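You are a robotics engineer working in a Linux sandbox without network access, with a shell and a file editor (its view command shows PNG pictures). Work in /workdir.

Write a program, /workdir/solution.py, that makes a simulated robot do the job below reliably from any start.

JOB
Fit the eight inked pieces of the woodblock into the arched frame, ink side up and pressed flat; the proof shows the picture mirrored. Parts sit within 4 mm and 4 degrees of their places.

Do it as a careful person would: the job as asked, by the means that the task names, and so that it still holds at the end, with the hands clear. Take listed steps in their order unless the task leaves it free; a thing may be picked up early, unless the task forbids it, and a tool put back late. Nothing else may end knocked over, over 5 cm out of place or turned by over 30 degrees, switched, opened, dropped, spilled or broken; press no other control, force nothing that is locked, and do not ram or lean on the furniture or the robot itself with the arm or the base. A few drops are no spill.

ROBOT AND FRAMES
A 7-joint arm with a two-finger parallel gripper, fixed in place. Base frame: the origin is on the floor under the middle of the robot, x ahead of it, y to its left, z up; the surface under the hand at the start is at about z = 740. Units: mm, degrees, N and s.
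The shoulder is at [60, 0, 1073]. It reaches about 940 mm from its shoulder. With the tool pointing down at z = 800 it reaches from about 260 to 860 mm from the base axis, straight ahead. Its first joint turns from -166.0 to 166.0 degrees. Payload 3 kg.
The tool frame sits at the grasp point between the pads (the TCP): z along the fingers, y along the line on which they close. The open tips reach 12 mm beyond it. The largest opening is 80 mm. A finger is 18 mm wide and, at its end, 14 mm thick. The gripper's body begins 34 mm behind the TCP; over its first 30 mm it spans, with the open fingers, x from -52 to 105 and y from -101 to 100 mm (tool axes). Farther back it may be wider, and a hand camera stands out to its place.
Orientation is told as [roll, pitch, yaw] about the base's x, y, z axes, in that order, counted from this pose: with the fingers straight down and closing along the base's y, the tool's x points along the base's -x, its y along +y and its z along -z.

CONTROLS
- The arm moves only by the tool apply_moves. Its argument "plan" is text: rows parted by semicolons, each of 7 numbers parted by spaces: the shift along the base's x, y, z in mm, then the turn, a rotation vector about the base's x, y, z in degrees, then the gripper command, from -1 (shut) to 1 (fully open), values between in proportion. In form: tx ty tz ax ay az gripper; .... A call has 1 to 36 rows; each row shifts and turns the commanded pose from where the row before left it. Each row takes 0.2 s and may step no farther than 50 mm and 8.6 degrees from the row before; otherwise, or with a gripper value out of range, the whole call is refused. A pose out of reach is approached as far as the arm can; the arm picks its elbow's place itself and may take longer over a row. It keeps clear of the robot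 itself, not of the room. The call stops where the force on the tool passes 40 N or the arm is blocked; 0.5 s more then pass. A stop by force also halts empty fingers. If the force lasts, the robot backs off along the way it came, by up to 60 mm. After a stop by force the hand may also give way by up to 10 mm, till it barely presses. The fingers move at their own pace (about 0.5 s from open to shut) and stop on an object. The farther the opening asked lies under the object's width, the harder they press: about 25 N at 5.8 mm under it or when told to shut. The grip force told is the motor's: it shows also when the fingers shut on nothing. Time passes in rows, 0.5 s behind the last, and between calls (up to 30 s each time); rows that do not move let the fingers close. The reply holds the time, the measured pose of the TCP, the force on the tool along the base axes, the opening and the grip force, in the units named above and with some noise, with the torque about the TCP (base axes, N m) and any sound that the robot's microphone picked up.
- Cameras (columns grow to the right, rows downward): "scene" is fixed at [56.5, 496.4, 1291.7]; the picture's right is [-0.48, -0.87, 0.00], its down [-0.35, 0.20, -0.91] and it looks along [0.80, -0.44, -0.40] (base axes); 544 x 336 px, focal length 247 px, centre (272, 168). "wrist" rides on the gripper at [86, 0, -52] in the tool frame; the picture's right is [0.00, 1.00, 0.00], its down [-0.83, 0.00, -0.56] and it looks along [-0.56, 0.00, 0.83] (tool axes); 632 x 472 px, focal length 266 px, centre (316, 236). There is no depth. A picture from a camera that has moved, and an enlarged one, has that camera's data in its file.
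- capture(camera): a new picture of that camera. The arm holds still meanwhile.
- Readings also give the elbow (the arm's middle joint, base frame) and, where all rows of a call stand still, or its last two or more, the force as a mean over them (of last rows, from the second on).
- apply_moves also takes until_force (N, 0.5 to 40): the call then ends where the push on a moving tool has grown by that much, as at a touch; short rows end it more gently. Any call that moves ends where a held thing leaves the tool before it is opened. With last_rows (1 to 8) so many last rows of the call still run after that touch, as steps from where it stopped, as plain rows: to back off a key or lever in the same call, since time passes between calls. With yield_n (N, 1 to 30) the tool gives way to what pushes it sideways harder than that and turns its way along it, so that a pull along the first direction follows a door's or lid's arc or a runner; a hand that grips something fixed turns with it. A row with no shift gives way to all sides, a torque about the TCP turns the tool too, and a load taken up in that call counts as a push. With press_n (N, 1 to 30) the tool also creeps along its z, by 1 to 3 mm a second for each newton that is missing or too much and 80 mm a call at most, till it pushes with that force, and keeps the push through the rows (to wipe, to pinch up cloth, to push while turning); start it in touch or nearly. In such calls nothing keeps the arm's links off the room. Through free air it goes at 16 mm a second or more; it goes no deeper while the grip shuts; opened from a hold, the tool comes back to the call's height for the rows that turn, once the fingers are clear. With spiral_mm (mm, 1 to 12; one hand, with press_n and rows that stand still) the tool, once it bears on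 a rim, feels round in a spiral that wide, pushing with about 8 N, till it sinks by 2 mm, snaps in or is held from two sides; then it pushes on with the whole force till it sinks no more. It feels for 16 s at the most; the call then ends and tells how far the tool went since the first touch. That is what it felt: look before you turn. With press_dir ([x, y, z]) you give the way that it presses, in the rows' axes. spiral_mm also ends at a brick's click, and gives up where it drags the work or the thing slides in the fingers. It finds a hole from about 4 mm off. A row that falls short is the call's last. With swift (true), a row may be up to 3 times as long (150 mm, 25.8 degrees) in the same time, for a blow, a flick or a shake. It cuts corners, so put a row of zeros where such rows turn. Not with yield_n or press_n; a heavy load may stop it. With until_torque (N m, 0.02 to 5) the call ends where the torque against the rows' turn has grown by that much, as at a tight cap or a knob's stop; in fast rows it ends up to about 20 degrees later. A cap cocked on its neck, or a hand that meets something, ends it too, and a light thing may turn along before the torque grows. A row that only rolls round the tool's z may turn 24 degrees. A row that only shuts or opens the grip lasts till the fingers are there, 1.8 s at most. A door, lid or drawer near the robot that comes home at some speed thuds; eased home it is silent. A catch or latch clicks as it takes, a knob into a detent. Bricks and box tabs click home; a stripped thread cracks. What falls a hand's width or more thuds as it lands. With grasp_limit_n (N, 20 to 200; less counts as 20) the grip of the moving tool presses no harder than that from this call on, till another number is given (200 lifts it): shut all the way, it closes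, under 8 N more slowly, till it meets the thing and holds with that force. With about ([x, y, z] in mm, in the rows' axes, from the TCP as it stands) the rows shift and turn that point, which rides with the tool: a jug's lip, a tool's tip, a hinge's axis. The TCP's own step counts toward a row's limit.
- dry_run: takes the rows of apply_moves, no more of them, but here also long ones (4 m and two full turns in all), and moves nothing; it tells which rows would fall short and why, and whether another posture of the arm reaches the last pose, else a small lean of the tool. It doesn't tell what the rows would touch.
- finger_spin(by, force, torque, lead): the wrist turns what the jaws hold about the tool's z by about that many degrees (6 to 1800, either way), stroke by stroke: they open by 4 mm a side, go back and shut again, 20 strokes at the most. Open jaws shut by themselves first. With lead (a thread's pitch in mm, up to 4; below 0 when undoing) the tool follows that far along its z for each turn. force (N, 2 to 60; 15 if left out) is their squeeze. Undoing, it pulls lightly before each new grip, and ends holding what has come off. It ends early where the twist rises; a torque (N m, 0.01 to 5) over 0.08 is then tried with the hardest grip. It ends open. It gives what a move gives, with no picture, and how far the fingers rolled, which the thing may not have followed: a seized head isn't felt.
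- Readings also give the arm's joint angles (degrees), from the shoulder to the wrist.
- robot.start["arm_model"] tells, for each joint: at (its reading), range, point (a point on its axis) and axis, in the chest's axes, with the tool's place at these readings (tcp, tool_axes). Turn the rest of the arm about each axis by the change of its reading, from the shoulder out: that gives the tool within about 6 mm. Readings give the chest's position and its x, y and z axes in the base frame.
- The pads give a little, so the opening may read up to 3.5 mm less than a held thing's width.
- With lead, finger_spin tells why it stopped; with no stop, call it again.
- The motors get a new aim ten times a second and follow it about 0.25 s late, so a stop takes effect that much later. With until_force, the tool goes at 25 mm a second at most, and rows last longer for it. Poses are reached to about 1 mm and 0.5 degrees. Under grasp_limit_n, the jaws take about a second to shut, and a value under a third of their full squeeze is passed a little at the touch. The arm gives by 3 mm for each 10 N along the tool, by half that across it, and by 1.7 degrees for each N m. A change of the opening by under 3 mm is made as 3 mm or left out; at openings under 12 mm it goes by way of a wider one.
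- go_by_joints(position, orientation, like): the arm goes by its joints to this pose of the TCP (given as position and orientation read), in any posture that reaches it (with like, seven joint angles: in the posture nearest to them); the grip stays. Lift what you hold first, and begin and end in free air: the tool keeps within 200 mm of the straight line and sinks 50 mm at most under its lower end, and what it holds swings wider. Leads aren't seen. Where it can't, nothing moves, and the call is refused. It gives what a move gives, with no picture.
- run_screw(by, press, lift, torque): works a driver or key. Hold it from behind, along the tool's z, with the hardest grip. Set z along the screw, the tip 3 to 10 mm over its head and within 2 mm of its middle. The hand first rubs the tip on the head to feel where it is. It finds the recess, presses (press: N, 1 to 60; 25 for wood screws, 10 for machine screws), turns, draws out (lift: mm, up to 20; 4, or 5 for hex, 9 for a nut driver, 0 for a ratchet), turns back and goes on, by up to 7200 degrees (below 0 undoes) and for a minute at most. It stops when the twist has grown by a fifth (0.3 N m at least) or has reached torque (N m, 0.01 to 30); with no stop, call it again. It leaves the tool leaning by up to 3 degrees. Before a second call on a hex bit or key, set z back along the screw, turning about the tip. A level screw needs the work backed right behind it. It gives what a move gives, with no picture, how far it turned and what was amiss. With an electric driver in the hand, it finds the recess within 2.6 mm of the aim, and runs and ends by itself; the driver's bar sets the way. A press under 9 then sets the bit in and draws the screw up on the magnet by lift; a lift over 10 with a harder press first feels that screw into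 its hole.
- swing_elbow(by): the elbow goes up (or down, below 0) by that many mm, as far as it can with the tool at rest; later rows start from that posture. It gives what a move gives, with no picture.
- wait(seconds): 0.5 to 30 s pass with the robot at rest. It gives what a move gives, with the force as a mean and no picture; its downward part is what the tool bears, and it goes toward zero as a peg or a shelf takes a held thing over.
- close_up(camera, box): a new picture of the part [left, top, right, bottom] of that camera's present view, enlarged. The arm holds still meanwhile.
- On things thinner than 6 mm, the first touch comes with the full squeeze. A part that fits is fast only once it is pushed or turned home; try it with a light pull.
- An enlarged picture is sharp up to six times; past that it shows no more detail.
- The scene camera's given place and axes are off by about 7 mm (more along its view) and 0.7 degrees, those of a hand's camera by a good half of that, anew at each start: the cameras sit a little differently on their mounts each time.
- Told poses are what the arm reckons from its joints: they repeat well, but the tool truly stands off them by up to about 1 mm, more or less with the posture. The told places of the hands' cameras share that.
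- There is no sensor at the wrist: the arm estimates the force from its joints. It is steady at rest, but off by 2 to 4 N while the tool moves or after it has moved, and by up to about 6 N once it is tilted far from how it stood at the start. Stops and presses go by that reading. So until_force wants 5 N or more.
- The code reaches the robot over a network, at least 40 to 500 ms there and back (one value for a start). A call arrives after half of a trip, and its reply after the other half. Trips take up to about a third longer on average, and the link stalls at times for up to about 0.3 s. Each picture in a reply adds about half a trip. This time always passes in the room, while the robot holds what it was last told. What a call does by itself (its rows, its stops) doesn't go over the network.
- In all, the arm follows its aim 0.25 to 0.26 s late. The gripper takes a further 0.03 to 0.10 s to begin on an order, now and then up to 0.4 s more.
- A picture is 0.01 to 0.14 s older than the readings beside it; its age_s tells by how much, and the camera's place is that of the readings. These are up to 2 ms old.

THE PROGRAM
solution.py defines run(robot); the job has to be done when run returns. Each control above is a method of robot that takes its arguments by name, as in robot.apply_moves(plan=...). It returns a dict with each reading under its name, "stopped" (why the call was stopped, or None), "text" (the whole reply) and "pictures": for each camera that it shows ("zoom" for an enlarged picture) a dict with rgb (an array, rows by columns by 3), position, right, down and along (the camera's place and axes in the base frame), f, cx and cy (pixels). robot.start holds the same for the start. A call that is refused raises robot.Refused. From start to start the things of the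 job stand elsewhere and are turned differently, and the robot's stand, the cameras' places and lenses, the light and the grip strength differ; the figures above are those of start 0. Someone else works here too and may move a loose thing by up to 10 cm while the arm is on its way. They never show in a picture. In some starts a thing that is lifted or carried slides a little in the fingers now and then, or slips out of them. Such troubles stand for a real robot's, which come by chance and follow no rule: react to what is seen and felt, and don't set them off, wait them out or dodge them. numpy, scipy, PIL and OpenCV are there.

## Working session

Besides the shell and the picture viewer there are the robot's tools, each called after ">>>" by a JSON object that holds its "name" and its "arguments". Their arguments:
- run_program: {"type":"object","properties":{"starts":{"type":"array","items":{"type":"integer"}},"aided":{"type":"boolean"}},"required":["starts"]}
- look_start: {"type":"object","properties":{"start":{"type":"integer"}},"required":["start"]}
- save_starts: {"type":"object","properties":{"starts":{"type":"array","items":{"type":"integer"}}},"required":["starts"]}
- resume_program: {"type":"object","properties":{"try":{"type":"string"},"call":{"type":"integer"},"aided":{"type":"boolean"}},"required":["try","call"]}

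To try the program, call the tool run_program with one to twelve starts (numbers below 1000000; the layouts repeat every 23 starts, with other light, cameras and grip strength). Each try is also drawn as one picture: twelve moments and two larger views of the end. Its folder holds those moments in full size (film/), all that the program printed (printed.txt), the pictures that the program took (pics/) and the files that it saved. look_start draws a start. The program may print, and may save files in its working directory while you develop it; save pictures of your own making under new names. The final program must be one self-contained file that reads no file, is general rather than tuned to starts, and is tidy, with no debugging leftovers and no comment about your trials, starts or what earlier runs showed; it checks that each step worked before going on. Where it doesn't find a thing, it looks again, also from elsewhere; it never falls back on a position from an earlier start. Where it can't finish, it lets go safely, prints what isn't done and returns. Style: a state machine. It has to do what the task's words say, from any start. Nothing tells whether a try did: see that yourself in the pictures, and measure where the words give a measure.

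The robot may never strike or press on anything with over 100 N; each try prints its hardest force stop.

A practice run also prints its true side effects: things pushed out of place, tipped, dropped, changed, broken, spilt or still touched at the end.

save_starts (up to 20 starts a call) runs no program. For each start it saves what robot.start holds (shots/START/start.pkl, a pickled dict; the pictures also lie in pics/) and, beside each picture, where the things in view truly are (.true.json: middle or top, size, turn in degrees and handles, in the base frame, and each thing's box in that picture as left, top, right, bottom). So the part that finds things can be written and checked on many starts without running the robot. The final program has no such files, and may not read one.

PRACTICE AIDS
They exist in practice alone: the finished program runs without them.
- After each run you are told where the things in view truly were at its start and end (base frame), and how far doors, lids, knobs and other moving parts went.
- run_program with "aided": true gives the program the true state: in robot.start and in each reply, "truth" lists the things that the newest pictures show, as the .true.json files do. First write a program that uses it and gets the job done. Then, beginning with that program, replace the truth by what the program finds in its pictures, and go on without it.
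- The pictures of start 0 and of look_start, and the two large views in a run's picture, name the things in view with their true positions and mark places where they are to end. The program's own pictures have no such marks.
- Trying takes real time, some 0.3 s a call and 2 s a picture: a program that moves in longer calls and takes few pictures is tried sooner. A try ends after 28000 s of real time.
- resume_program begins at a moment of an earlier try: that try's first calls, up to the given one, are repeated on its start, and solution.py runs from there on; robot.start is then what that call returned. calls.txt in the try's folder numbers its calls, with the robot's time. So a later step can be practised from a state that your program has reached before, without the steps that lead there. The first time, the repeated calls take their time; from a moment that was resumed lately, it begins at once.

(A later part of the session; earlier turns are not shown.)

```bash
cd /workdir; cat src/p1_model.py src/p2_fit.py
```

```text
"""Fits the eight inked pieces of the woodblock into their arched frame.

The hand camera finds the frame and the pieces by their outlines. Each piece is
taken near its top, measured again in the fingers, lowered into its place,
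pressed flat and checked. Units: mm, degrees, N. Poses are 4 x 4 matrices in the
robot's base frame.
"""
import itertools
from collections import Counter
from dataclasses import dataclass

import cv2
import numpy as np
from scipy import ndimage, optimize, spatial
from scipy.spatial.transform import Rotation

# ------------------------------------------------------------------ the block

# The block as seen from its ink side (the proof, mirrored), counter-clockwise.
ARCH = [(x, 142 - 22 * (x / 100) ** 2) for x in range(100, -101, -25)]
DISC = [(20 + 28 * np.cos(a), 96 + 28 * np.sin(a)) for a in np.linspace(0, np.pi, 9)]
BORDER = [(-100, 0), (100, 0), *ARCH]
OUTLINES = {
    "street": [(-100, 0), (100, 0), (100, 26), (46, 29), (-6, 21), (-52, 21), (-100, 25)],
    "gabled house": [(-100, 25), (-52, 21), (-52, 76), (-76, 97), (-100, 76)],
    "tree": [(46, 29), (100, 26), (100, 80), (91, 93), (75, 99), (58, 94), (46, 80)],
    "stepped house": [(-52, 21), (-6, 21), (-6, 88), (-17, 88), (-17, 101), (-41, 101),
                      (-41, 88), (-52, 88)],
    "low house": [(-6, 21), (46, 29), (46, 66), (35, 81), (5, 81), (-6, 66)],
    "day sky": [(-100, 77.8), (-97.94, 77.8), (-76, 97), (-54.06, 77.8), (-52, 77.8), (-52, 88),
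                (-41, 88), (-41, 101), (-17, 101), (-17, 88), (-6, 88), *DISC[:3:-1],
                (20, 140.9), *ARCH[4:]],
    "evening sky": [(46.33, 82.6), (48.23, 82.6), (58, 94), (75, 99), (91, 93), (98.2, 82.6),
                    (100, 82.6), *ARCH[:4], (20, 140.9), *DISC[4::-1]],
    "sun": [(-6, 68.7), (-4.02, 68.7), (5, 81), (35, 81), (44.02, 68.7), (46, 68.7), (46, 80),
            *DISC, (-6, 88)],
}
# The street's dark ink hardly stands out from its walls, but the light dashes cut into it do.
DASH_PITCH = 10
DASHES = {"street": [(x + 5 * (row % 2), y) for row, y in enumerate((3.85, 8.85, 13.85, 17.85))
                     for x in range(-95, 95, DASH_PITCH)]}
PLAY = 0.3              # each part is cut this far back from the lines above
THICKNESS = 22.0
CHAMFER = 1.5           # round the pieces' undersides and the frame's mouth
MOUTH_DEPTH = 5.0
RIM_WIDTH = 18.0
FRAME_HEIGHT = 20.0
POCKET_DEPTH = 10.6
BOARD_HEIGHT = 12.0     # the frame and most pieces lie on a board

# ------------------------------------------------------------------- geometry

UP = np.array([0.0, 0.0, 1.0])


def unit(v):
    return v / np.maximum(np.linalg.norm(v, axis=-1, keepdims=True), 1e-12)


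def pose_of(position=(0, 0, 0), rotation=np.eye(3)):
    pose = np.eye(4)
    pose[:3, :3], pose[:3, 3] = rotation, position
    return pose


def turn(axis, degrees):
    return Rotation.from_rotvec(unit(np.asarray(axis, float)) * degrees, degrees=True).as_matrix()


def inverse(pose):
    return pose_of(-pose[:3, :3].T @ pose[:3, 3], pose[:3, :3].T)


def apply(pose, points):
    return points @ pose[:3, :3].T + pose[:3, 3]


def shifted(pose, by):
    return pose_of(pose[:3, 3] + by, pose[:3, :3])


def step_between(a, b):
    """The shift and the rotation vector (degrees) that lead from pose a to pose b."""
    spin = Rotation.from_matrix(b[:3, :3] @ a[:3, :3].T).as_rotvec(degrees=True)
    return np.r_[b[:3, 3] - a[:3, 3], spin]


def stepped(pose, step):
    spin = Rotation.from_rotvec(step[3:], degrees=True).as_matrix()
    return pose_of(pose[:3, 3] + step[:3], spin @ pose[:3, :3])


def distance(a, b):
    """How far two poses lie apart: (mm, degrees)."""
    step = step_between(a, b)
    return np.linalg.norm(step[:3]), np.linalg.norm(step[3:])


def tilt_of(pose):
    return np.degrees(np.arccos(np.clip(pose[2, 2], -1, 1)))


def heading_of(pose):
    return np.degrees(np.arctan2(pose[1, 0] - pose[0, 1], pose[0, 0] + pose[1, 1]))


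def levelled(pose, z):
    return pose_of([*pose[:2, 3], z], turn(UP, heading_of(pose)))


def wrapped(degrees, lowest=-180.0):
    return (degrees - lowest) % 360 + lowest


def heights_of(shape, pose):
    return apply(pose, shape.corners)[:, 2]


def at_height(points, z):
    return np.column_stack([points, np.broadcast_to(z, len(points))])


def edge_normals(polygon):
    along = unit(np.roll(polygon, -1, 0) - polygon)
    return np.column_stack([along[:, 1], -along[:, 0]])


def grown(polygon, by):
    after = edge_normals(polygon)
    before = np.roll(after, 1, 0)
    return polygon + by * (before + after) / (1 + (before * after).sum(1))[:, None]


def along_outline(polygon, spacing, margin=0.0):
    """Evenly spread points of a polygon's outline, with their outward normals."""
    points, normals = [], []
    for a, b, normal in zip(polygon, np.roll(polygon, -1, 0), edge_normals(polygon)):
        length = np.linalg.norm(b - a)
        if length > 2 * margin:
            s = np.linspace(margin, length - margin, int(length / spacing) + 2) / length
            points.append(a + s[:, None] * (b - a))
            normals.append(np.tile(normal, (len(s), 1)))
    return np.vstack(points), np.vstack(normals)


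def cross2(a, b):
    return a[..., 0] * b[..., 1] - a[..., 1] * b[..., 0]


def signed_distance(polygon, points):
    """Distance of points from a polygon's outline, negative inside."""
    edge = np.roll(polygon, -1, 0) - polygon
    rel = points[:, None] - polygon
    s = np.clip((rel * edge).sum(2) / (edge * edge).sum(1), 0, 1)
    gap = np.linalg.norm(rel - s[..., None] * edge, axis=2).min(1)
    spans = (rel[..., 1] >= 0) != (rel[..., 1] >= edge[:, 1])
    crossings = (spans & ((cross2(edge, rel) > 0) == (edge[:, 1] > 0))).sum(1)
    return np.where(crossings % 2 == 1, -gap, gap)


def moments_of(shape):
    """Area, centroid and covariance of a polygon or of a mask."""
    m = cv2.moments(shape.astype(np.float32))
    covariance = np.array([[m["mu20"], m["mu11"]], [m["mu11"], m["mu02"]]]) / m["m00"]
    return m["m00"], np.array([m["m10"], m["m01"]]) / m["m00"], covariance


class Prism:
    """A polygon, perhaps with a hole, that reaches from z = -height up to z = 0."""

    def __init__(self, outline, height, hole=None):
        self.outline, self.height, self.hole = np.asarray(outline, float), height, hole
        self.radius = np.linalg.norm(self.outline, axis=1).max()
        self.corners = np.vstack([at_height(self.outline, z) for z in (0, -height)])

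    def plan_distance(self, points):
        gap = signed_distance(self.outline, points)
        return gap if self.hole is None else np.maximum(gap, -signed_distance(self.hole, points))

    def clearance(self, points):
        """About how far points lie from the solid, negative inside."""
        above = np.maximum(points[:, 2], -self.height - points[:, 2])
        return np.maximum(self.plan_distance(points[:, :2]), above)

    def hides(self, eye, points):
        """Which lines of sight from the eye to the points pass through the solid."""
        ray = points - eye
        dz = np.where(abs(ray[:, 2]) < 1e-9, 1e-9, ray[:, 2])
        t = np.sort([-eye[2] / dz, (-self.height - eye[2]) / dz], axis=0)
        first, last = np.maximum(t[0], 0), np.minimum(t[1], 1 - 1 / np.linalg.norm(ray, axis=1))
        start = eye[:2] + ray[:, :2] * first[:, None]
        span = (ray[:, :2] * (last - first)[:, None])[:, None]
        hidden = self.plan_distance(start) < 0
        for loop in (self.outline, self.hole):
            if loop is not None:
                edge, rel = np.roll(loop, -1, 0) - loop, loop - start[:, None]
                det = cross2(span, edge) + 1e-12
                a, b = cross2(rel, edge) / det, cross2(rel, span) / det
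                hidden |= ((a > 0) & (a < 1) & (b > 0) & (b < 1)).any(1)
        return hidden & (last > first)


# The guises of an edge: one of its faces is seen, both are, or both are with the ink down.
OUTLINE, CREASE, REAR_CREASE = 1, 2, 4


class Shape(Prism):
    """A prism with sample points on the edges that a camera can find.

    Each point has the normals of the two faces that meet there, and says in which
    guise it serves a rough fit (by colours) and a fine one (by sharp changes).
    """

    def __init__(self, outline, height, hole=None, chamfer=0.0):
        super().__init__(outline, height, hole)
        self.core = Prism(outline, height - chamfer, hole)      # what may hide its own edges
        self.points, self.tangents, self.face_a, self.face_b, self.dashes = np.zeros((5, 0, 3))
        self.rough, self.fine = np.zeros((2, 0), int)

    def add_edges(self, points, tangents, face_a, face_b, rough=0, fine=OUTLINE):
        for name, rows in (("points", points), ("tangents", tangents),
                           ("face_a", face_a), ("face_b", face_b)):
            rows = np.broadcast_to(rows, points.shape)
            setattr(self, name, np.vstack([getattr(self, name), rows]))
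        self.rough = np.r_[self.rough, np.full(len(points), rough)]
        self.fine = np.r_[self.fine, np.full(len(points), fine)]

    def add_ring(self, polygon, z, face_a, face_b, spacing, **guises):
        """An edge round a polygon; the faces' normals are given as (outward, upward)."""
        points, normals = along_outline(polygon, spacing, margin=1.2)
        faces = [unit(at_height(normals * out, up)) for out, up in (face_a, face_b)]
        self.add_edges(at_height(points, z), np.cross(UP, at_height(normals, 0)), *faces, **guises)


def piece_shape(name):
    """The shape of a piece about the centroid of its ink face, and its home in the frame."""
    outline = grown(np.array(OUTLINES[name], float), -PLAY)
    centre = moments_of(outline)[1]
    shape = Shape(outline - centre, THICKNESS, chamfer=CHAMFER)
    shape.add_ring(shape.outline, 0, (0, 1), (1, 0), 1.5,
                   rough=OUTLINE | CREASE, fine=OUTLINE | CREASE)
    shape.add_ring(shape.outline, CHAMFER - THICKNESS, (1, 0), (1, -1), 3,
                   fine=OUTLINE | REAR_CREASE)
    shape.add_ring(grown(shape.outline, -CHAMFER), -THICKNESS, (1, -1), (0, -1), 3)
    normals = at_height(edge_normals(shape.outline), 0)
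    heights = np.linspace(4 - THICKNESS, -2, 5)
    for corner, before, after in zip(shape.outline, np.roll(normals, 1, 0), normals):
        if cross2(before, after) > 0:
            shape.add_edges(at_height(np.tile(corner, (5, 1)), heights), UP, before, after)
    shape.dashes = at_height(np.reshape(DASHES.get(name, ()), (-1, 2)) - centre, 0)
    shape.home = pose_of([*(centre - FRAME_MIDDLE), THICKNESS - POCKET_DEPTH])
    return shape


def frame_shape():
    """The shape of the frame about its middle at the rim's height."""
    border = np.array(BORDER, float) - FRAME_MIDDLE
    wall, slope = grown(border, PLAY), (-MOUTH_DEPTH, CHAMFER)
    shape = Shape(grown(border, RIM_WIDTH), FRAME_HEIGHT, hole=grown(wall, CHAMFER))
    shape.add_ring(shape.outline, 0, (0, 1), (1, 0), 3, rough=OUTLINE, fine=OUTLINE | CREASE)
    shape.add_ring(shape.outline, -FRAME_HEIGHT, (1, 0), (0, -1), 3, rough=OUTLINE)
    shape.add_ring(shape.hole, 0, (0, 1), slope, 3, rough=OUTLINE, fine=OUTLINE | CREASE)
    shape.add_ring(wall, -MOUTH_DEPTH, slope, (-1, 0), 3, rough=OUTLINE)
    # The floor mirrors the walls, which blurs its edge.
    shape.add_ring(wall, -POCKET_DEPTH, (0, 1), (-1, 0), 3, rough=CREASE, fine=0)
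    return shape


FRAME_MIDDLE = np.array([0.0, 71.0])
FRAME = frame_shape()
PIECES = {name: piece_shape(name) for name in OUTLINES}
SHAPES = {"frame": FRAME, **PIECES}


def board_level(solids):
    """The height of the board's top, if the frame is among some (shape, pose) solids."""
    return next((pose[2, 3] - FRAME_HEIGHT for shape, pose in solids if shape is FRAME), -np.inf)
# ------------------------------------------------------- pictures and fitting

FINGER_WIDTH, FINGER_TIP = 18.0, 12.0
PALM = -34.0            # the gripper's body begins here on the tool's z
EDGE_ON = 0.25          # seen more flatly than this, ink cannot be told from back
POINT_WEIGHT = 0.1      # neighbouring points of an edge err alike, so each counts for little

# How far a thing is likely to lie from where it is expected, see fit().
FREE = (15, 15, 15, 10, 10, 10)
RESTING = (15, 15, 15, 0.3, 0.3, 10)
LEVEL = (5, 5, 0.3, 0.1, 0.1, 3)
NEAR = (5, 5, 5, 3, 3, 3)


def hand_solids(tool, opening):
    """The fingers and the palm, a little enlarged, as (prism, pose) pairs."""
    finger = np.array([(-1, 14), (-1, -14), (8, -45), (42, -45), (38, -28), (18, -6), (16, 14)])
    finger = finger + (opening / 2, 0)
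    sideways = np.array([[0, 0, 1], [1, 0, 0], [0, 1, 0]])
    solids = [(Prism(finger * (side, 1), 26), tool @ pose_of([13, 0, 0], sideways))
              for side in (1, -1)]
    palm = Prism([(-52, -101), (34, -101), (34, 101), (-52, 101)], 60)
    return solids + [(palm, tool @ pose_of([0, 0, PALM + 3]))]


def log_colour(rgb):
    """Redness, yellowness and brightness, each as a logarithm."""
    r, g, b = np.moveaxis(np.log(np.maximum(rgb, 0) + 8), -1, 0)
    return np.stack([r - g, g - b, (r + g + b) / 3], -1)


def table_colour(rgb):
    colours = log_colour(rgb[::4, ::4]).reshape(-1, 3)
    woody = ((colours > (-0.02, 0.03, 4.0)) & (colours < (0.32, 0.45, 9.0))).all(1)
    return np.median(colours[woody], 0) if woody.mean() > 0.05 else np.array([0.14, 0.2, 4.9])


class View:
    """A picture of the hand camera, with the pose of the tool that took it."""

    def __init__(self, picture, tool, mount, opening):
        self.rgb = np.asarray(picture["rgb"], np.float32)
        self.table = table_colour(self.rgb)
        self.f = picture["f"]
        self.centre = np.array([picture["cx"], picture["cy"]]) - 0.5
        self.size = np.array(self.rgb.shape[1::-1])
        self.tool, self.mount = tool, mount
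        self.hand = hand_solids(tool, opening)

    @property
    def pose(self):
        return self.tool @ self.mount

    @property
    def eye(self):
        return self.pose[:3, 3]

    def project(self, points):
        local = apply(inverse(self.pose), points)
        return local[..., :2] / np.maximum(local[..., 2:], 1) * self.f + self.centre

    def rays(self, pixels):
        return unit(at_height((pixels - self.centre) / self.f, 1)) @ self.pose[:3, :3].T

    def planes(self, pixels, along):
        """The normals of the planes through the eye and lines of the picture."""
        return unit(np.cross(self.rays(pixels), self.rays(pixels + along)))

    def mm_per_px(self, points):
        return apply(inverse(self.pose), points)[..., 2] / self.f

    def tolerance(self, points):
        """How many pixels beside these points their images may lie."""
        return np.maximum(0.8, 0.35 / self.mm_per_px(points))

    def facing(self, pose):
        """The cosine of the angle under which the top of a thing in this pose is seen."""
        return pose[:3, 2] @ unit(self.eye - pose[:3, 3])

    def sample(self, pixels, image=None):
        image = self.rgb if image is None else image
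        return cv2.remap(image, pixels.astype(np.float32), None, cv2.INTER_LINEAR,
                         borderMode=cv2.BORDER_REPLICATE)

    def sees(self, points, solids=()):
        pixels = self.project(points)
        seen = ((pixels > 3) & (pixels < self.size - 4)).all(1)
        for solid, pose in (*self.hand, *solids):
            back = inverse(pose)
            seen[seen] = ~solid.hides(apply(back, self.eye), apply(back, points[seen]))
        return seen


class EdgeProbe:
    """The edge points of a shape that a view shows, each with a search line across it."""

    def __init__(self, view, shape, pose, solids, rough=False):
        rotation = pose[:3, :3]
        points = apply(pose, shape.points)
        sight = unit(view.eye - points)
        a, b = ((faces @ rotation.T * sight).sum(1) for faces in (shape.face_a, shape.face_b))
        crease = CREASE if pose[2, 2] > -0.6 else 0 if rough else REAR_CREASE
        guise = np.where(a * b < 0, OUTLINE, np.where(np.minimum(a, b) > 0, crease, 0))
        use = guise & (shape.rough if rough and view.facing(pose) > 0.15 else shape.fine) > 0
        self.wanted = use.sum()
        use[use] = view.sees(points[use], [(shape.core, pose), *solids])
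        self.view, self.points, self.rough = view, points[use], rough
        self.trust = np.where((guise & shape.rough)[use] > 0, 1.0, 0.4)
        self.telling = (guise & (shape.rough | OUTLINE))[use] > 0       # the others may not show
        self.sunken = self.points[:, 2] < board_level(solids) - 4       # the board may hide these
        # A chamfer may be as dark as the shadow beyond it; then its inner edge shows instead.
        chamfered = ((shape.fine & REAR_CREASE > 0) & (b > 0))[use]
        self.leeway = chamfered * CHAMFER / view.mm_per_px(self.points)
        self.pixels = view.project(self.points)
        if abs(view.facing(pose)) < EDGE_ON:        # points that fall together count once
            cells = self.pixels * view.mm_per_px(pose[:3, 3]) // 4
            self.telling &= np.isin(range(len(cells)), np.unique(cells, True, axis=0)[1])
        self.along, outward = (view.project(self.points + 0.2 * way[use] @ rotation.T) - self.pixels
                               for way in (shape.tangents, shape.face_b))
        self.along = unit(self.along)
        self.across = self.along[:, ::-1] * (1, -1)
        self.across *= np.where((outward * self.across).sum(1) < 0, -1, 1)[:, None]

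    def profiles(self, offsets):
        line = self.pixels[:, None] + self.across[:, None] * offsets[:, None]
        return np.mean([self.view.sample(line + self.along[:, None] * s) for s in (-1, 0, 1)], 0)

    def by_colours(self, reach):
        """Where each line passes from the shape's colours to those around it."""
        s = np.linspace(-1.5, 1.5, 37)
        offsets = s * reach
        cells = (log_colour(self.profiles(offsets)) + (1.0, 1.0, -2)) * (11, 11, 7)
        cells = np.ravel_multi_index(np.moveaxis(cells.astype(int), -1, 0), (28,) * 3, mode="clip")
        shares = []
        for weight in (np.clip(-s, 0, 1), np.clip(s, 0, 1)):
            counts = np.bincount(cells.ravel(), np.tile(weight, len(cells)), 28 ** 3)
            shares.append(ndimage.gaussian_filter(counts.reshape((28,) * 3), 0.7).ravel()[cells])
        inside = (shares[0] - shares[1]) / (shares[0] + shares[1] + 1e-6)
        gain = ndimage.correlate1d(inside, np.r_[np.ones(6), 0, -np.ones(6)] / 12, axis=1)
        best = (gain - 0.1 * s ** 2)[:, 6:-6].argmax(1) + 6
        return offsets[best], gain[np.arange(len(best)), best] > 0.25

    def by_gradient(self, reach):
        """Where the sharpest change of colour lies on each line, to a fraction of a pixel."""
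        offsets = np.arange(-reach - 3, reach + 3.01, 0.5)
        profiles = self.profiles(offsets)
        slope = np.linalg.norm(ndimage.gaussian_filter1d(profiles, 1.4, 1, order=1), axis=2) * 2
        left, middle, right = slope[:, 4:-6], slope[:, 5:-5], slope[:, 6:-4]
        offsets = offsets[5:-5]
        peaks = np.where((middle >= left) & (middle > right), middle, 0)
        best = (peaks * np.exp(-0.5 * (offsets / reach) ** 2)).argmax(1)
        pick = np.arange(len(best)), best
        bend = np.minimum(left[pick] - 2 * middle[pick] + right[pick], -1e-6)
        found = peaks[pick] > 1.5 + 0.025 * profiles.mean((1, 2))
        offsets = offsets[best] + np.where(found, 0.25 * (left[pick] - right[pick]) / bend, 0)
        return offsets - np.clip(offsets, -self.leeway, 0), found

    def clues(self, reach):
        """Rows of (point, normal of a plane through the eye in which it is seen, trust)."""
        offsets, found = (self.by_colours if self.rough else self.by_gradient)(reach)
        planes = self.view.planes(self.pixels + self.across * offsets[:, None], self.along)
        return np.column_stack([self.points, planes, self.trust])[found]

    def hits(self):
        """Rows of (the picture has the point where it should be, how much that tells)."""
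        offsets, found = self.by_gradient(2.5)
        hits = found & (abs(offsets) < self.view.tolerance(self.points))
        return np.c_[hits, self.telling * np.where(self.sunken & ~hits, 0.4, 1.0)]


class DashProbe:
    """The dashes in a shape's ink that a view shows, and the light spot that lies nearest each."""

    WORTH = 12          # of a dash, in edge points
    PATCH = np.mgrid[-4.5:4.6:0.5, -2:2.1:0.25, :1].reshape(3, -1).T

    def __init__(self, view, shape, pose, solids):
        dashes = shape.dashes[view.sees(apply(pose, shape.dashes), solids)
                              & (view.facing(pose) > 0.4)]
        self.view, self.points, self.wanted = view, apply(pose, dashes), 0
        if len(dashes):
            light = view.sample(view.project(apply(pose, dashes[:, None] + self.PATCH))).mean(2)
            ground, peak = np.percentile(light, (40, 100), axis=1, keepdims=True)
            weight = np.maximum(light - 0.6 * ground - 0.4 * peak, 1e-6)
            spots = dashes + weight @ self.PATCH / weight.sum(1, keepdims=True)
            self.pixels = view.project(apply(pose, spots))
            self.found = (peak > 1.4 * ground + 5)[:, 0] & ((weight > 0.01).mean(1) < 0.35)

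    def clues(self, _):
        return np.vstack([np.column_stack([self.points, self.view.planes(self.pixels, way),
                                           np.full(len(self.points), self.WORTH)])[self.found]
                          for way in np.eye(2)])

    def hits(self):
        miss = np.linalg.norm(self.pixels - self.view.project(self.points), axis=1)
        hits = self.found & (miss < self.view.tolerance(self.points))
        return np.repeat(np.c_[hits, np.ones_like(hits)], self.WORTH, axis=0)


@dataclass
class Fit:
    pose: np.ndarray
    match: float = 0.0      # the share of the visible edges and dashes that the picture bears out
    seen: float = 0.0       # the share of the edges that nothing hides
    support: float = 0.0    # like match, but also of the faint edges, which need not show

    def good(self, match=0.7, seen=0.3):
        return self.match >= match and self.seen >= seen


def best_of(fits):
    return max(fits, key=lambda found: found.match)


def probes_of(parts, pose, view, solids, rough=False):
    placed, probes = [(shape, pose @ offset) for shape, offset in parts], []
    for i, (shape, at) in enumerate(placed):
        others = [*solids, *placed[:i], *placed[i + 1:]]
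        probes.append(EdgeProbe(view, shape, at, others, rough))
        if len(shape.dashes) and not rough:
            probes.append(DashProbe(view, shape, at, others))
    return probes


def judge(parts, pose, view, solids=()):
    """How well a view bears out a rigid group of (shape, relative pose) parts in a pose."""
    probes = probes_of(parts, pose, view, solids)
    rows = [probe.hits() for probe in probes if len(probe.points)]
    hits, telling = np.vstack([(0, 1), *rows]).T
    shown, wanted = np.sum([(len(probe.points), probe.wanted) for probe in probes if probe.wanted]
                           + [(0, 1)], axis=0)
    return Fit(pose, np.average(hits, weights=telling), shown / wanted, hits.mean())


def counted_off(shape, pose, view, solids):
    """The pose, or that one dash further either way if the ends of the rows speak for it."""
    def votes(shift):
        probe = DashProbe(view, shape, pose @ pose_of([shift, 0, 0]), solids)
        hits = probe.hits()[::probe.WORTH, 0] if len(probe.points) else np.zeros(0)
        return (2 * hits - 1).sum() - 2.5 * bool(shift)

    return pose @ pose_of([max((0, -DASH_PITCH, DASH_PITCH), key=votes), 0, 0])


def fit(parts, pose, view, give, slack, solids=(), anchor=None):
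    """Lays a rigid group of (shape, relative pose) parts on what a view shows.

    The pose may be off by slack mm at first. give tells how far it is likely to lie
    from the anchor pose: mm along the base's axes, and degrees about them.
    """
    anchor = pose if anchor is None else anchor
    stiffness = np.diag(1 / np.square(give))
    slack_px = slack * view.f / np.linalg.norm(pose[:3, 3] - view.eye)
    rough = [r for r in slack_px * np.array([1, 1, 0.7, 0.5, 0.35, 0.25, 0.15]) if r > 2.5]
    for stage, reach in enumerate(rough + [2.5, 2.0, 1.5]):
        is_rough = stage < len(rough)
        clues = [probe.clues(reach) for probe in probes_of(parts, pose, view, solids, is_rough)
                 if len(probe.points) > 5]
        if sum(map(len, clues)) < 15:
            return Fit(pose)
        points, normals, trust = np.hsplit(np.vstack(clues), (3, 6))
        local = apply(inverse(pose), points)
        noise = view.mm_per_px(points) * reach * (0.3 if is_rough else 0.2)
        for _ in range(5):
            points = apply(pose, local)
            miss = (normals * (points - view.eye)).sum(1)
            weight = POINT_WEIGHT * trust[:, 0] / (noise ** 2 + miss ** 2)
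            slope = np.hstack([normals, np.radians(np.cross(points - pose[:3, 3], normals))])
            pull = stiffness @ step_between(pose, anchor) - slope.T @ (weight * miss)
            pose = stepped(pose, np.linalg.solve(slope.T * weight @ slope + stiffness, pull))
    if len(parts[0][0].dashes):
        pose = counted_off(parts[0][0], pose, view, solids)
    return judge(parts, pose, view, solids)


def best_fit(parts, pose, view, solids=(), give=FREE):
    """The best of some fits that begin at a pose, or a little nearer to the eye or farther."""
    sight, best = unit(pose[:3, 3] - view.eye), Fit(pose)
    for slack, depth in ((2, 0), (0, 0), (4, 0), (4, -7), (4, 7), (7, 0)):
        found = fit(parts, shifted(pose, depth * sight), view, give, slack, solids, anchor=pose)
        best = best_of([best, found])
        if best.match > 0.88:
            break
    return best


def alone(shape):
    return [(shape, np.eye(4))]
```

```bash
cd /workdir; cat src/p3_find.py src/p4_arm.py
```

```text
# -------------------------------------------------------------- finding things

# Colours as log_colour gives them, less the colour of the bare table.
COLOURS = {
    "street": (-0.06, -0.17, -0.70), "gabled house": (0.78, -0.02, -0.40),
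    "tree": (-0.53, 0.34, -0.40), "stepped house": (0.02, 0.50, 0.10),
    "low house": (0.28, -0.66, -0.30), "day sky": (-0.46, -0.59, -0.25),
    "evening sky": (0.30, -0.25, 0.15), "sun": (0.37, 0.42, -0.05),
    "dark wood": (0.35, 0.20, -0.95), "light wood": (0.24, 0.12, -0.20),
}
# The same of the light inks where sunlight falls on them.
GLARING = {"stepped house": (-0.09, 0.22, 0.35), "sun": (0.10, 0.23, 0.25),
           "evening sky": (0.16, -0.20, 0.35)}
WOOD = "wood"           # of the frame, and of the pieces' walls and backs
WALL, INK, BACK, FLOOR = 1, 2, 3, 4     # the parts of a sketch
FALLEN = 45.0           # a piece that leans more than this is not taken by its walls
UPSIDE_DOWN = pose_of([0, 0, -THICKNESS], turn((0, 1, 0), 180))


def colour_shares(rgb, table):
    """For each pixel, how likely it is to show each of the COLOURS."""
    colours = log_colour(rgb) - table
    spread = np.array([0.07, 0.07, 0.3], np.float32)
    scaled = (colours / spread).astype(np.float32)

    def likeness_to(colour):
        axis = np.array(colour, np.float32) / spread
        strength = np.clip(scaled @ axis / (axis @ axis), 0.65, 1.25)
        return np.exp(-0.5 * ((scaled - strength[..., None] * axis) ** 2).sum(-1))

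    light = colours[..., 2].astype(np.float32)
    likeness = {name: likeness_to(colour) for name, colour in COLOURS.items()}
    for name, colour in GLARING.items():
        likeness[name] += likeness_to(colour) * np.clip(light / 0.1 - 0.7, 0, 1)
    # The street is as grey as a shadow; its light dashes tell it from one.
    ground = cv2.morphologyEx(light, cv2.MORPH_OPEN, np.ones((4, 4)))
    dashes = cv2.medianBlur(cv2.blur(light - ground, (3, 3)), 5)
    grey = np.exp(-0.5 * (((colours[..., :2] - (-0.02, -0.1)) / 0.09) ** 2).sum(-1))
    likeness["street"] = 5 * grey * np.clip(dashes / 0.06 - 0.7, 0, 1) * np.clip(-4 * ground, 0, 1)
    total = sum(likeness.values()) + np.exp(-0.5 * ((scaled * (1, 1, 0.5)) ** 2).sum(-1)) + 0.01
    # Where the red channel is burnt out, orange looks yellow.
    likeness["sun"] += likeness["stepped house"] * (rgb[..., 0] > 247)
    likeness[WOOD] = likeness.pop("dark wood") + likeness.pop("light wood")
    return {name: (value / total).astype(np.float32) for name, value in likeness.items()}


def carved(shape, pose, view):
    """Whether the face that a piece would show in this pose has fine, pale lines in it."""
    ticks = np.arange(-30, 30, 0.75)
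    grid = np.dstack(np.meshgrid(ticks, ticks, 0 if view.facing(pose) > 0 else -THICKNESS))
    points = grid.reshape(-1, 3)
    inner = (shape.plan_distance(points[:, :2]) < -3) & view.sees(apply(pose, points))
    paleness = -log_colour(view.sample(view.project(apply(pose, grid))))[..., :2].sum(-1)
    lines = ndimage.white_tophat(ndimage.gaussian_filter(paleness, 0.8), 7)
    return (lines.ravel()[inner] > 0.08).sum() > 0.08 * inner.sum()


class Chart:
    """A view redrawn as a square map of a level round a centre, sorted by colours."""

    STEP = 1.5

    def __init__(self, view, centre, half):
        self.view, self.centre = view, np.asarray(centre, float)
        self.middle = int(half / self.STEP)
        ticks = np.arange(-self.middle, self.middle + 1) * self.STEP
        grid = np.dstack(np.meshgrid(ticks, ticks, 0.0)) + self.centre
        blur = max(0.3, 0.35 * self.STEP * view.f / np.linalg.norm(self.centre - view.eye))
        rgb = view.sample(view.project(grid), cv2.GaussianBlur(view.rgb, (0, 0), blur))
        coarse = grid[::4, ::4]
        seen = view.sees(coarse.reshape(-1, 3)).reshape(coarse.shape[:2])
        self.seen = np.kron(seen, np.ones((4, 4), np.float32))[:len(ticks), :len(ticks)]
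        self.shares = colour_shares(rgb, view.table)

    def place_of(self, column, row):
        return self.centre + np.array([column - self.middle, row - self.middle, 0]) * self.STEP

    def unexplained(self, solids):
        """Where the chart is seen, and no known thing shows its wood."""
        known = np.zeros(self.seen.shape, bool)
        for solid in solids:
            known |= np.isin(self.sketch(*solid, self.middle), (WALL, BACK))
        return self.seen * ~ndimage.binary_dilation(known)

    def patches(self, colour, shape, solids):
        """The middles of a colour's patches that are about as big as the shape, best first."""
        # The table looks much like wood where it lies in shade.
        seen, sure = (self.unexplained(solids), 0.78) if colour == WOOD else (self.seen, 0.5)
        mask = (self.shares[colour] * seen > sure).astype(np.uint8)
        mask = cv2.morphologyEx(mask, cv2.MORPH_CLOSE, np.ones((3, 3)))
        labels, _ = ndimage.label(ndimage.binary_opening(mask, np.ones((5, 5))))
        wanted = np.linalg.eigvalsh(moments_of(shape.outline)[2])
        found = []
        for label, box in enumerate(ndimage.find_objects(labels), 1):
            _, middle, spread = moments_of(labels[box] == label)
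            ratios = np.sqrt(np.linalg.eigvalsh(spread) / wanted) * self.STEP
            if 0.3 < ratios.min() and ratios.max() < 1.7 and 0.2 < ratios.prod() < 1.9:
                place = self.place_of(*middle + (box[1].start, box[0].start))
                found.append((abs(np.log(ratios)).sum(), place))
        return [place for _, place in sorted(found, key=lambda patch: patch[0])]

    def face(self, name, pose):
        """How much of the face that a piece would show in this pose is its ink, and bare wood."""
        face = np.isin(self.sketch(PIECES[name], pose, self.middle), (INK, BACK)) * self.seen
        ink, wood = ((face * self.shares[c]).sum() / max(face.sum(), 1) for c in (name, WOOD))
        # Glare can make ink as pale as wood, but the cuts in it still show.
        if wood > ink and carved(PIECES[name], pose, self.view):
            return ink + wood, 0.0
        return ink, wood

    def shows_face(self, name, pose):
        """Whether a piece shows its ink, or its back, as it would in this pose."""
        facing, (ink, wood) = self.view.facing(pose), self.face(name, pose)
        return abs(facing) < EDGE_ON or (ink > wood) == (facing > 0)

    def sketch(self, shape, pose, reach):
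        """A map of the parts that the shape would show in this pose."""
        eye = self.view.eye

        def drawn(polygon, z):
            rays = apply(pose, at_height(polygon, z)) - eye
            points = (eye + rays * (self.centre[2] - eye[2]) / rays[:, 2:] - self.centre)[:, :2]
            return np.round(points / self.STEP + reach).astype(np.int32)

        top, bottom = drawn(shape.outline, 0), drawn(shape.outline, -shape.height)
        mask = np.zeros((2 * reach + 1,) * 2, np.uint8)
        for wall in np.stack([top, np.roll(top, 1, 0), np.roll(bottom, 1, 0), bottom], 1):
            cv2.fillConvexPoly(mask, wall, WALL)
        if shape.hole is not None:
            cv2.fillPoly(mask, [top], WALL)
            return cv2.fillPoly(mask, [drawn(shape.hole, -POCKET_DEPTH / 2)], FLOOR)
        if self.view.facing(pose) > 0:
            return cv2.fillPoly(mask, [top], INK)
        return cv2.fillPoly(mask, [bottom], BACK)

    def guesses(self, name, stances, solids=(), least=60.0):
        """The (score, pose) pairs, from stances at any heading, that best cover its colours."""
        shape = SHAPES[name]
        reach = min(int((shape.radius + shape.height) / self.STEP), self.middle)
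        wood = (2 * self.shares[WOOD] - 1) * self.unexplained(solids)
        layers = [(wood, np.float32([0, 1, 0, 1, -0.3]))]
        if name in PIECES:
            layers.append(((3 * self.shares[name] - 1) * self.seen, np.float32([0, 0, 1, 0, 0])))
        found, best = [], []
        for stance in stances:
            for heading in np.linspace(0, 360, int(shape.radius * 0.8), endpoint=False):
                pose = pose_of(self.centre, turn(UP, heading)) @ stance
                sketch = self.sketch(shape, pose, reach)
                scores = sum(cv2.matchTemplate(image, weights[sketch], cv2.TM_CCORR)
                             for image, weights in layers if weights[sketch].any())
                _, score, _, (column, row) = cv2.minMaxLoc(scores)
                shift = self.place_of(column + reach, row + reach) - self.centre
                found.append((score, shifted(pose, shift)))
        for score, pose in sorted(found, key=lambda guess: -guess[0]):
            least = max(least, 0.75 * score)
            if score >= least and all(distance(pose, other)[1] > 20 for _, other in best):
                best.append((score, pose))
        return best[:max(5, 2 * len(stances) - 4)]


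def side_stances_of(shape):
    """The ways in which a piece stands on its side, about a chart's centre."""
    hull = shape.outline[spatial.ConvexHull(shape.outline).vertices]
    return [pose_of([0, 0, a @ out - THICKNESS], [np.cross(UP, [*out, 0]), -UP, [*-out, 0]])
            for a, b, out in zip(hull, np.roll(hull, -1, 0), edge_normals(hull))
            if a @ (b - a) < 0 < b @ (b - a)]


def stances_of(shape, crowded):
    """The ways in which a thing can lie about a chart's centre, the likeliest first.

    They come in groups, each with how far over the usual level it is looked for.
    In a crowded place a piece may also lie on other things, or lean steeply.
    """
    def leaning(angle):
        axes = [turn(UP, heading)[:, 0] for heading in range(0, 360, 60)]
        return [pose_of([0, 0, -THICKNESS * angle / 180], turn(axis, angle)) for axis in axes]

    upright = [np.eye(4)]
    if shape is FRAME:
        return [(0, upright)]
    fallen = [UPSIDE_DOWN, *side_stances_of(shape)]
    groups = [(0, upright), (0, leaning(22)), (0, fallen), (15, leaning(158))]
    return groups + crowded * [(33, upright + fallen), (20, leaning(128)), (20, leaning(52))]


def possible(shape, pose, solids):
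    """Whether a piece can lie like this among the frame and other things."""
    points = apply(pose, at_height(along_outline(shape.outline, 3)[0], -THICKNESS / 2))
    height = heights_of(shape, pose).min() - board_level(solids)
    return -BOARD_HEIGHT - 8 < height < 70 and all(
        (solid.clearance(apply(inverse(at), points)) < -1).mean() < 0.25 for solid, at in solids)


def recognise(name, view, near, spread, solids=()):
    """Finds the thing within spread mm of a place in a view; gives its pose, or None."""
    shape, parts, sight = SHAPES[name], alone(SHAPES[name]), unit(view.eye - near)
    crowded = any(np.linalg.norm(at[:3, 3] - near) < solid.radius + 40 for solid, at in solids)
    best, least = Fit(np.eye(4)), 60.0
    for rise, stances in stances_of(shape, crowded):
        chart = Chart(view, near + rise * sight, shape.radius + shape.height + spread)
        for score, pose in chart.guesses(name, stances, solids, least):
            least = max(least, 0.75 * score)
            found = fit(parts, pose, view, FREE, 4, solids)
            if 0.35 < found.match < 0.88:
                steady = fit(parts, pose, view, RESTING, 4, solids)
                found = best_of([found, *(best_fit(parts, start, view, solids)
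                                          for start in (pose, best_of([found, steady]).pose))])
            # Some outlines look much the same from behind.
            if shape is not FRAME and found.good() and not chart.shows_face(name, found.pose):
                found = best_fit(parts, found.pose @ UPSIDE_DOWN, view, solids)
            if shape is FRAME or (found.seen > 0.6 and chart.shows_face(name, found.pose)
                                  and possible(shape, found.pose, solids)):
                best = best_of([best, found])
        if best.match > 0.85:
            break
    # A thing is more easily mistaken where it is fallen or seen edge-on.
    plain = tilt_of(best.pose) < FALLEN and view.facing(best.pose) > EDGE_ON
    return best.pose if best.good(0.7 if plain else 0.8) else None
# --------------------------------------------------------------------- the arm

DOWN = np.diag([-1.0, 1.0, -1.0])       # the tool's axes at orientation 0, 0, 0
FULL_OPENING = 80.0
SMALLEST_STEP = np.array([1, 1, 1, 0.5, 0.5, 0.5])
WRIST_RANGE = (-104.0, 192.0)           # of the hand's heading, counted from straight outward
WRIST_BACK, WRIST_OFFSET, WRIST_REACH = 207.0, 88.0, 712.0


class Interrupted(Exception):
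    """A move was refused or ended early: the hand met something, or lost what it held."""


def hand_rotation(heading, pitch=0.0):
    return turn(UP, heading) @ turn((0, 1, 0), pitch) @ DOWN


def backed_off(tool, by):
    return shifted(tool, -by * tool[:3, 2])


class Arm:
    """Moves the tool to poses, works the jaws and takes pictures."""

    def __init__(self, robot):
        start, camera = robot.start, robot.start["pictures"]["wrist"]
        self.robot, self.reading, self.jaws = robot, start, FULL_OPENING
        self.shoulder = np.add(start["chest position"], start["arm_model"]["point"][0])
        axes = np.column_stack([camera[axis] for axis in ("right", "down", "along")])
        axes = Rotation.from_matrix(axes).as_matrix()
        self.mount = inverse(self.tool) @ pose_of(camera["position"], axes)

    @property
    def tool(self):
        spin = Rotation.from_euler("xyz", self.reading["orientation"], degrees=True)
        return pose_of(self.reading["position"], spin.as_matrix() @ DOWN)

    @property
    def opening(self):
        return self.reading["gripper_width"]

    def polar(self, place):
        """Distance and bearing of a place from the shoulder, in plan."""
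        x, y = place[:2] - self.shoulder[:2]
        return np.hypot(x, y), np.degrees(np.arctan2(y, x))

    def place_at(self, radius, bearing, z):
        return np.r_[self.shoulder[:2] + turn(UP, bearing)[:2, 0] * radius, z]

    def reaches(self, tool):
        """Whether the wrist can be where this pose needs it, and can turn that far."""
        x, y, z = apply(inverse(tool), self.shoulder)
        stretch = np.hypot(np.hypot(x, y) - WRIST_OFFSET, z + WRIST_BACK)
        twist = wrapped(np.degrees(np.arctan2(y, x)), WRIST_RANGE[0])
        return stretch < WRIST_REACH and twist < WRIST_RANGE[1]

    def send(self, steps, **options):
        """Runs rows of steps; tells why they were stopped, if they were."""
        jaws = 2 * self.jaws / FULL_OPENING - 1
        rows = [" ".join(f"{value:.3f}" for value in (*step, jaws)) for step in steps]
        for first in range(0, len(rows), 36):
            plan = "; ".join(rows[first:first + 36])
            try:
                self.reading = self.robot.apply_moves(plan=plan, **options)
            except self.robot.Refused as reason:
                raise Interrupted(reason) from reason
            if self.reading["stopped"]:
                break
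        return self.reading["stopped"]

    def follow(self, *poses, pace=40.0, **options):
        """Goes straight from pose to pose, by pace mm a row at most, and comes to rest."""
        steps, path = [], [self.tool, *poses]
        for a, b in zip(path, path[1:]):
            mm, degrees = distance(a, b)
            count = int(max(mm / pace, degrees / min(pace, 8.4))) + 1
            steps += [step_between(a, b) / count] * count
        stopped = self.send([*steps, np.zeros(6)], **options)
        if stopped:
            raise Interrupted(stopped)

    def rise(self, by, pace=15.0):
        self.follow(shifted(self.tool, by * UP), pace=pace)

    def travel(self, goal, height):
        """Goes round the base, not below a height, turning the hand the way its wrist can."""
        ends = []
        for pose in (self.tool, goal):
            radius, bearing = self.polar(pose[:3, 3])
            upright = pose[:3, :3] @ DOWN
            heading = bearing + wrapped(heading_of(upright) - bearing, np.mean(WRIST_RANGE) - 180)
            lean = Rotation.from_matrix(upright @ turn(UP, -heading)).as_rotvec(degrees=True)
            ends.append(np.r_[radius, bearing, max(pose[2, 3], height), heading, lean])
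        change = ends[1] - ends[0]
        change[1] *= np.radians(max(ends[0][0], ends[1][0]))
        count = int(max(np.linalg.norm(change[:3]) / 38, np.linalg.norm(change[3:]) / 8))
        path = [stepped(pose_of(self.place_at(*way[:3]), hand_rotation(way[3])),
                        np.r_[0, 0, 0, way[4:]]) for way in np.linspace(*ends, count + 2)]
        self.follow(*path, goal)

    @property
    def wound_up(self):
        """Whether the upper arm has turned far about itself, as it may near the base."""
        return abs(self.reading["joint angles"][2]) > 70

    def unwind(self):
        """Takes up the posture with the upper arm straight; the tool stays where it is."""
        like = list(self.reading["joint angles"])
        like[:3], like[4] = (self.polar(self.tool[:3, 3])[1], 10, 0), 0
        try:
            self.reading = self.robot.go_by_joints(position=self.reading["position"], like=like,
                                                   orientation=self.reading["orientation"])
        except self.robot.Refused as reason:
            print(f"The arm keeps its posture: {reason}")

    def settle(self, goal):
        """Gets as near to a pose as the arm's smallest steps allow."""
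        self.follow(goal, pace=15)
        for _ in range(3):
            step = np.round(step_between(self.tool, goal) / SMALLEST_STEP * 0.9) * SMALLEST_STEP
            if not step.any():
                break
            self.follow(stepped(self.tool, step))

    def feel(self, shift, force, pace=1.0):
        """Shifts the tool slowly till it meets a force; gives the length that is left."""
        goal = self.tool[:3, 3] + shift
        count = max(1, round(np.linalg.norm(shift) / pace))
        self.send([np.r_[shift, 0, 0, 0] / count] * count, until_force=force)
        return (goal - self.tool[:3, 3]) @ unit(shift)

    def bear_down(self, force):
        """Presses along the tool, which is in touch, with a force."""
        self.send([np.zeros(6)] * 4, press_n=force)

    def set_jaws(self, opening):
        self.jaws = float(np.clip(opening, 0, FULL_OPENING))
        self.send([np.zeros(6)] * 3)

    def viewpoint(self, target, away, twist=0.0, pitch=25.0):
        """The tool's pose that aims the camera at a target; it leans outward if it must."""
        for lean in np.arange(pitch, -40, -10):
            rotation = hand_rotation(self.polar(target)[1] + twist, lean)
            tool = pose_of(target - rotation @ apply(self.mount, away * UP), rotation)
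            if twist or self.reaches(tool):
                break
        return tool

    def look(self):
        picture = self.robot.capture(camera="wrist")["pictures"]["wrist"]
        return View(picture, self.tool, self.mount, self.opening)

    def look_closer(self, view, target, radius):
        """Enlarges the part of the present view that lies round a target."""
        height = 2 * radius * view.f / apply(inverse(view.pose), target)[2]
        size = view.size * np.clip(height / view.size[1], 1 / 6, 1)
        corner = np.clip(view.project(target) - size / 2, 0, view.size - size)
        box = [int(edge) for edge in (*corner, *(corner + size))]
        picture = self.robot.close_up(camera="wrist", box=box)["pictures"]["zoom"]
        closer = View(picture, self.tool, self.mount, self.opening)
        closer.table = view.table       # it may show too little of the table itself
        return closer
```

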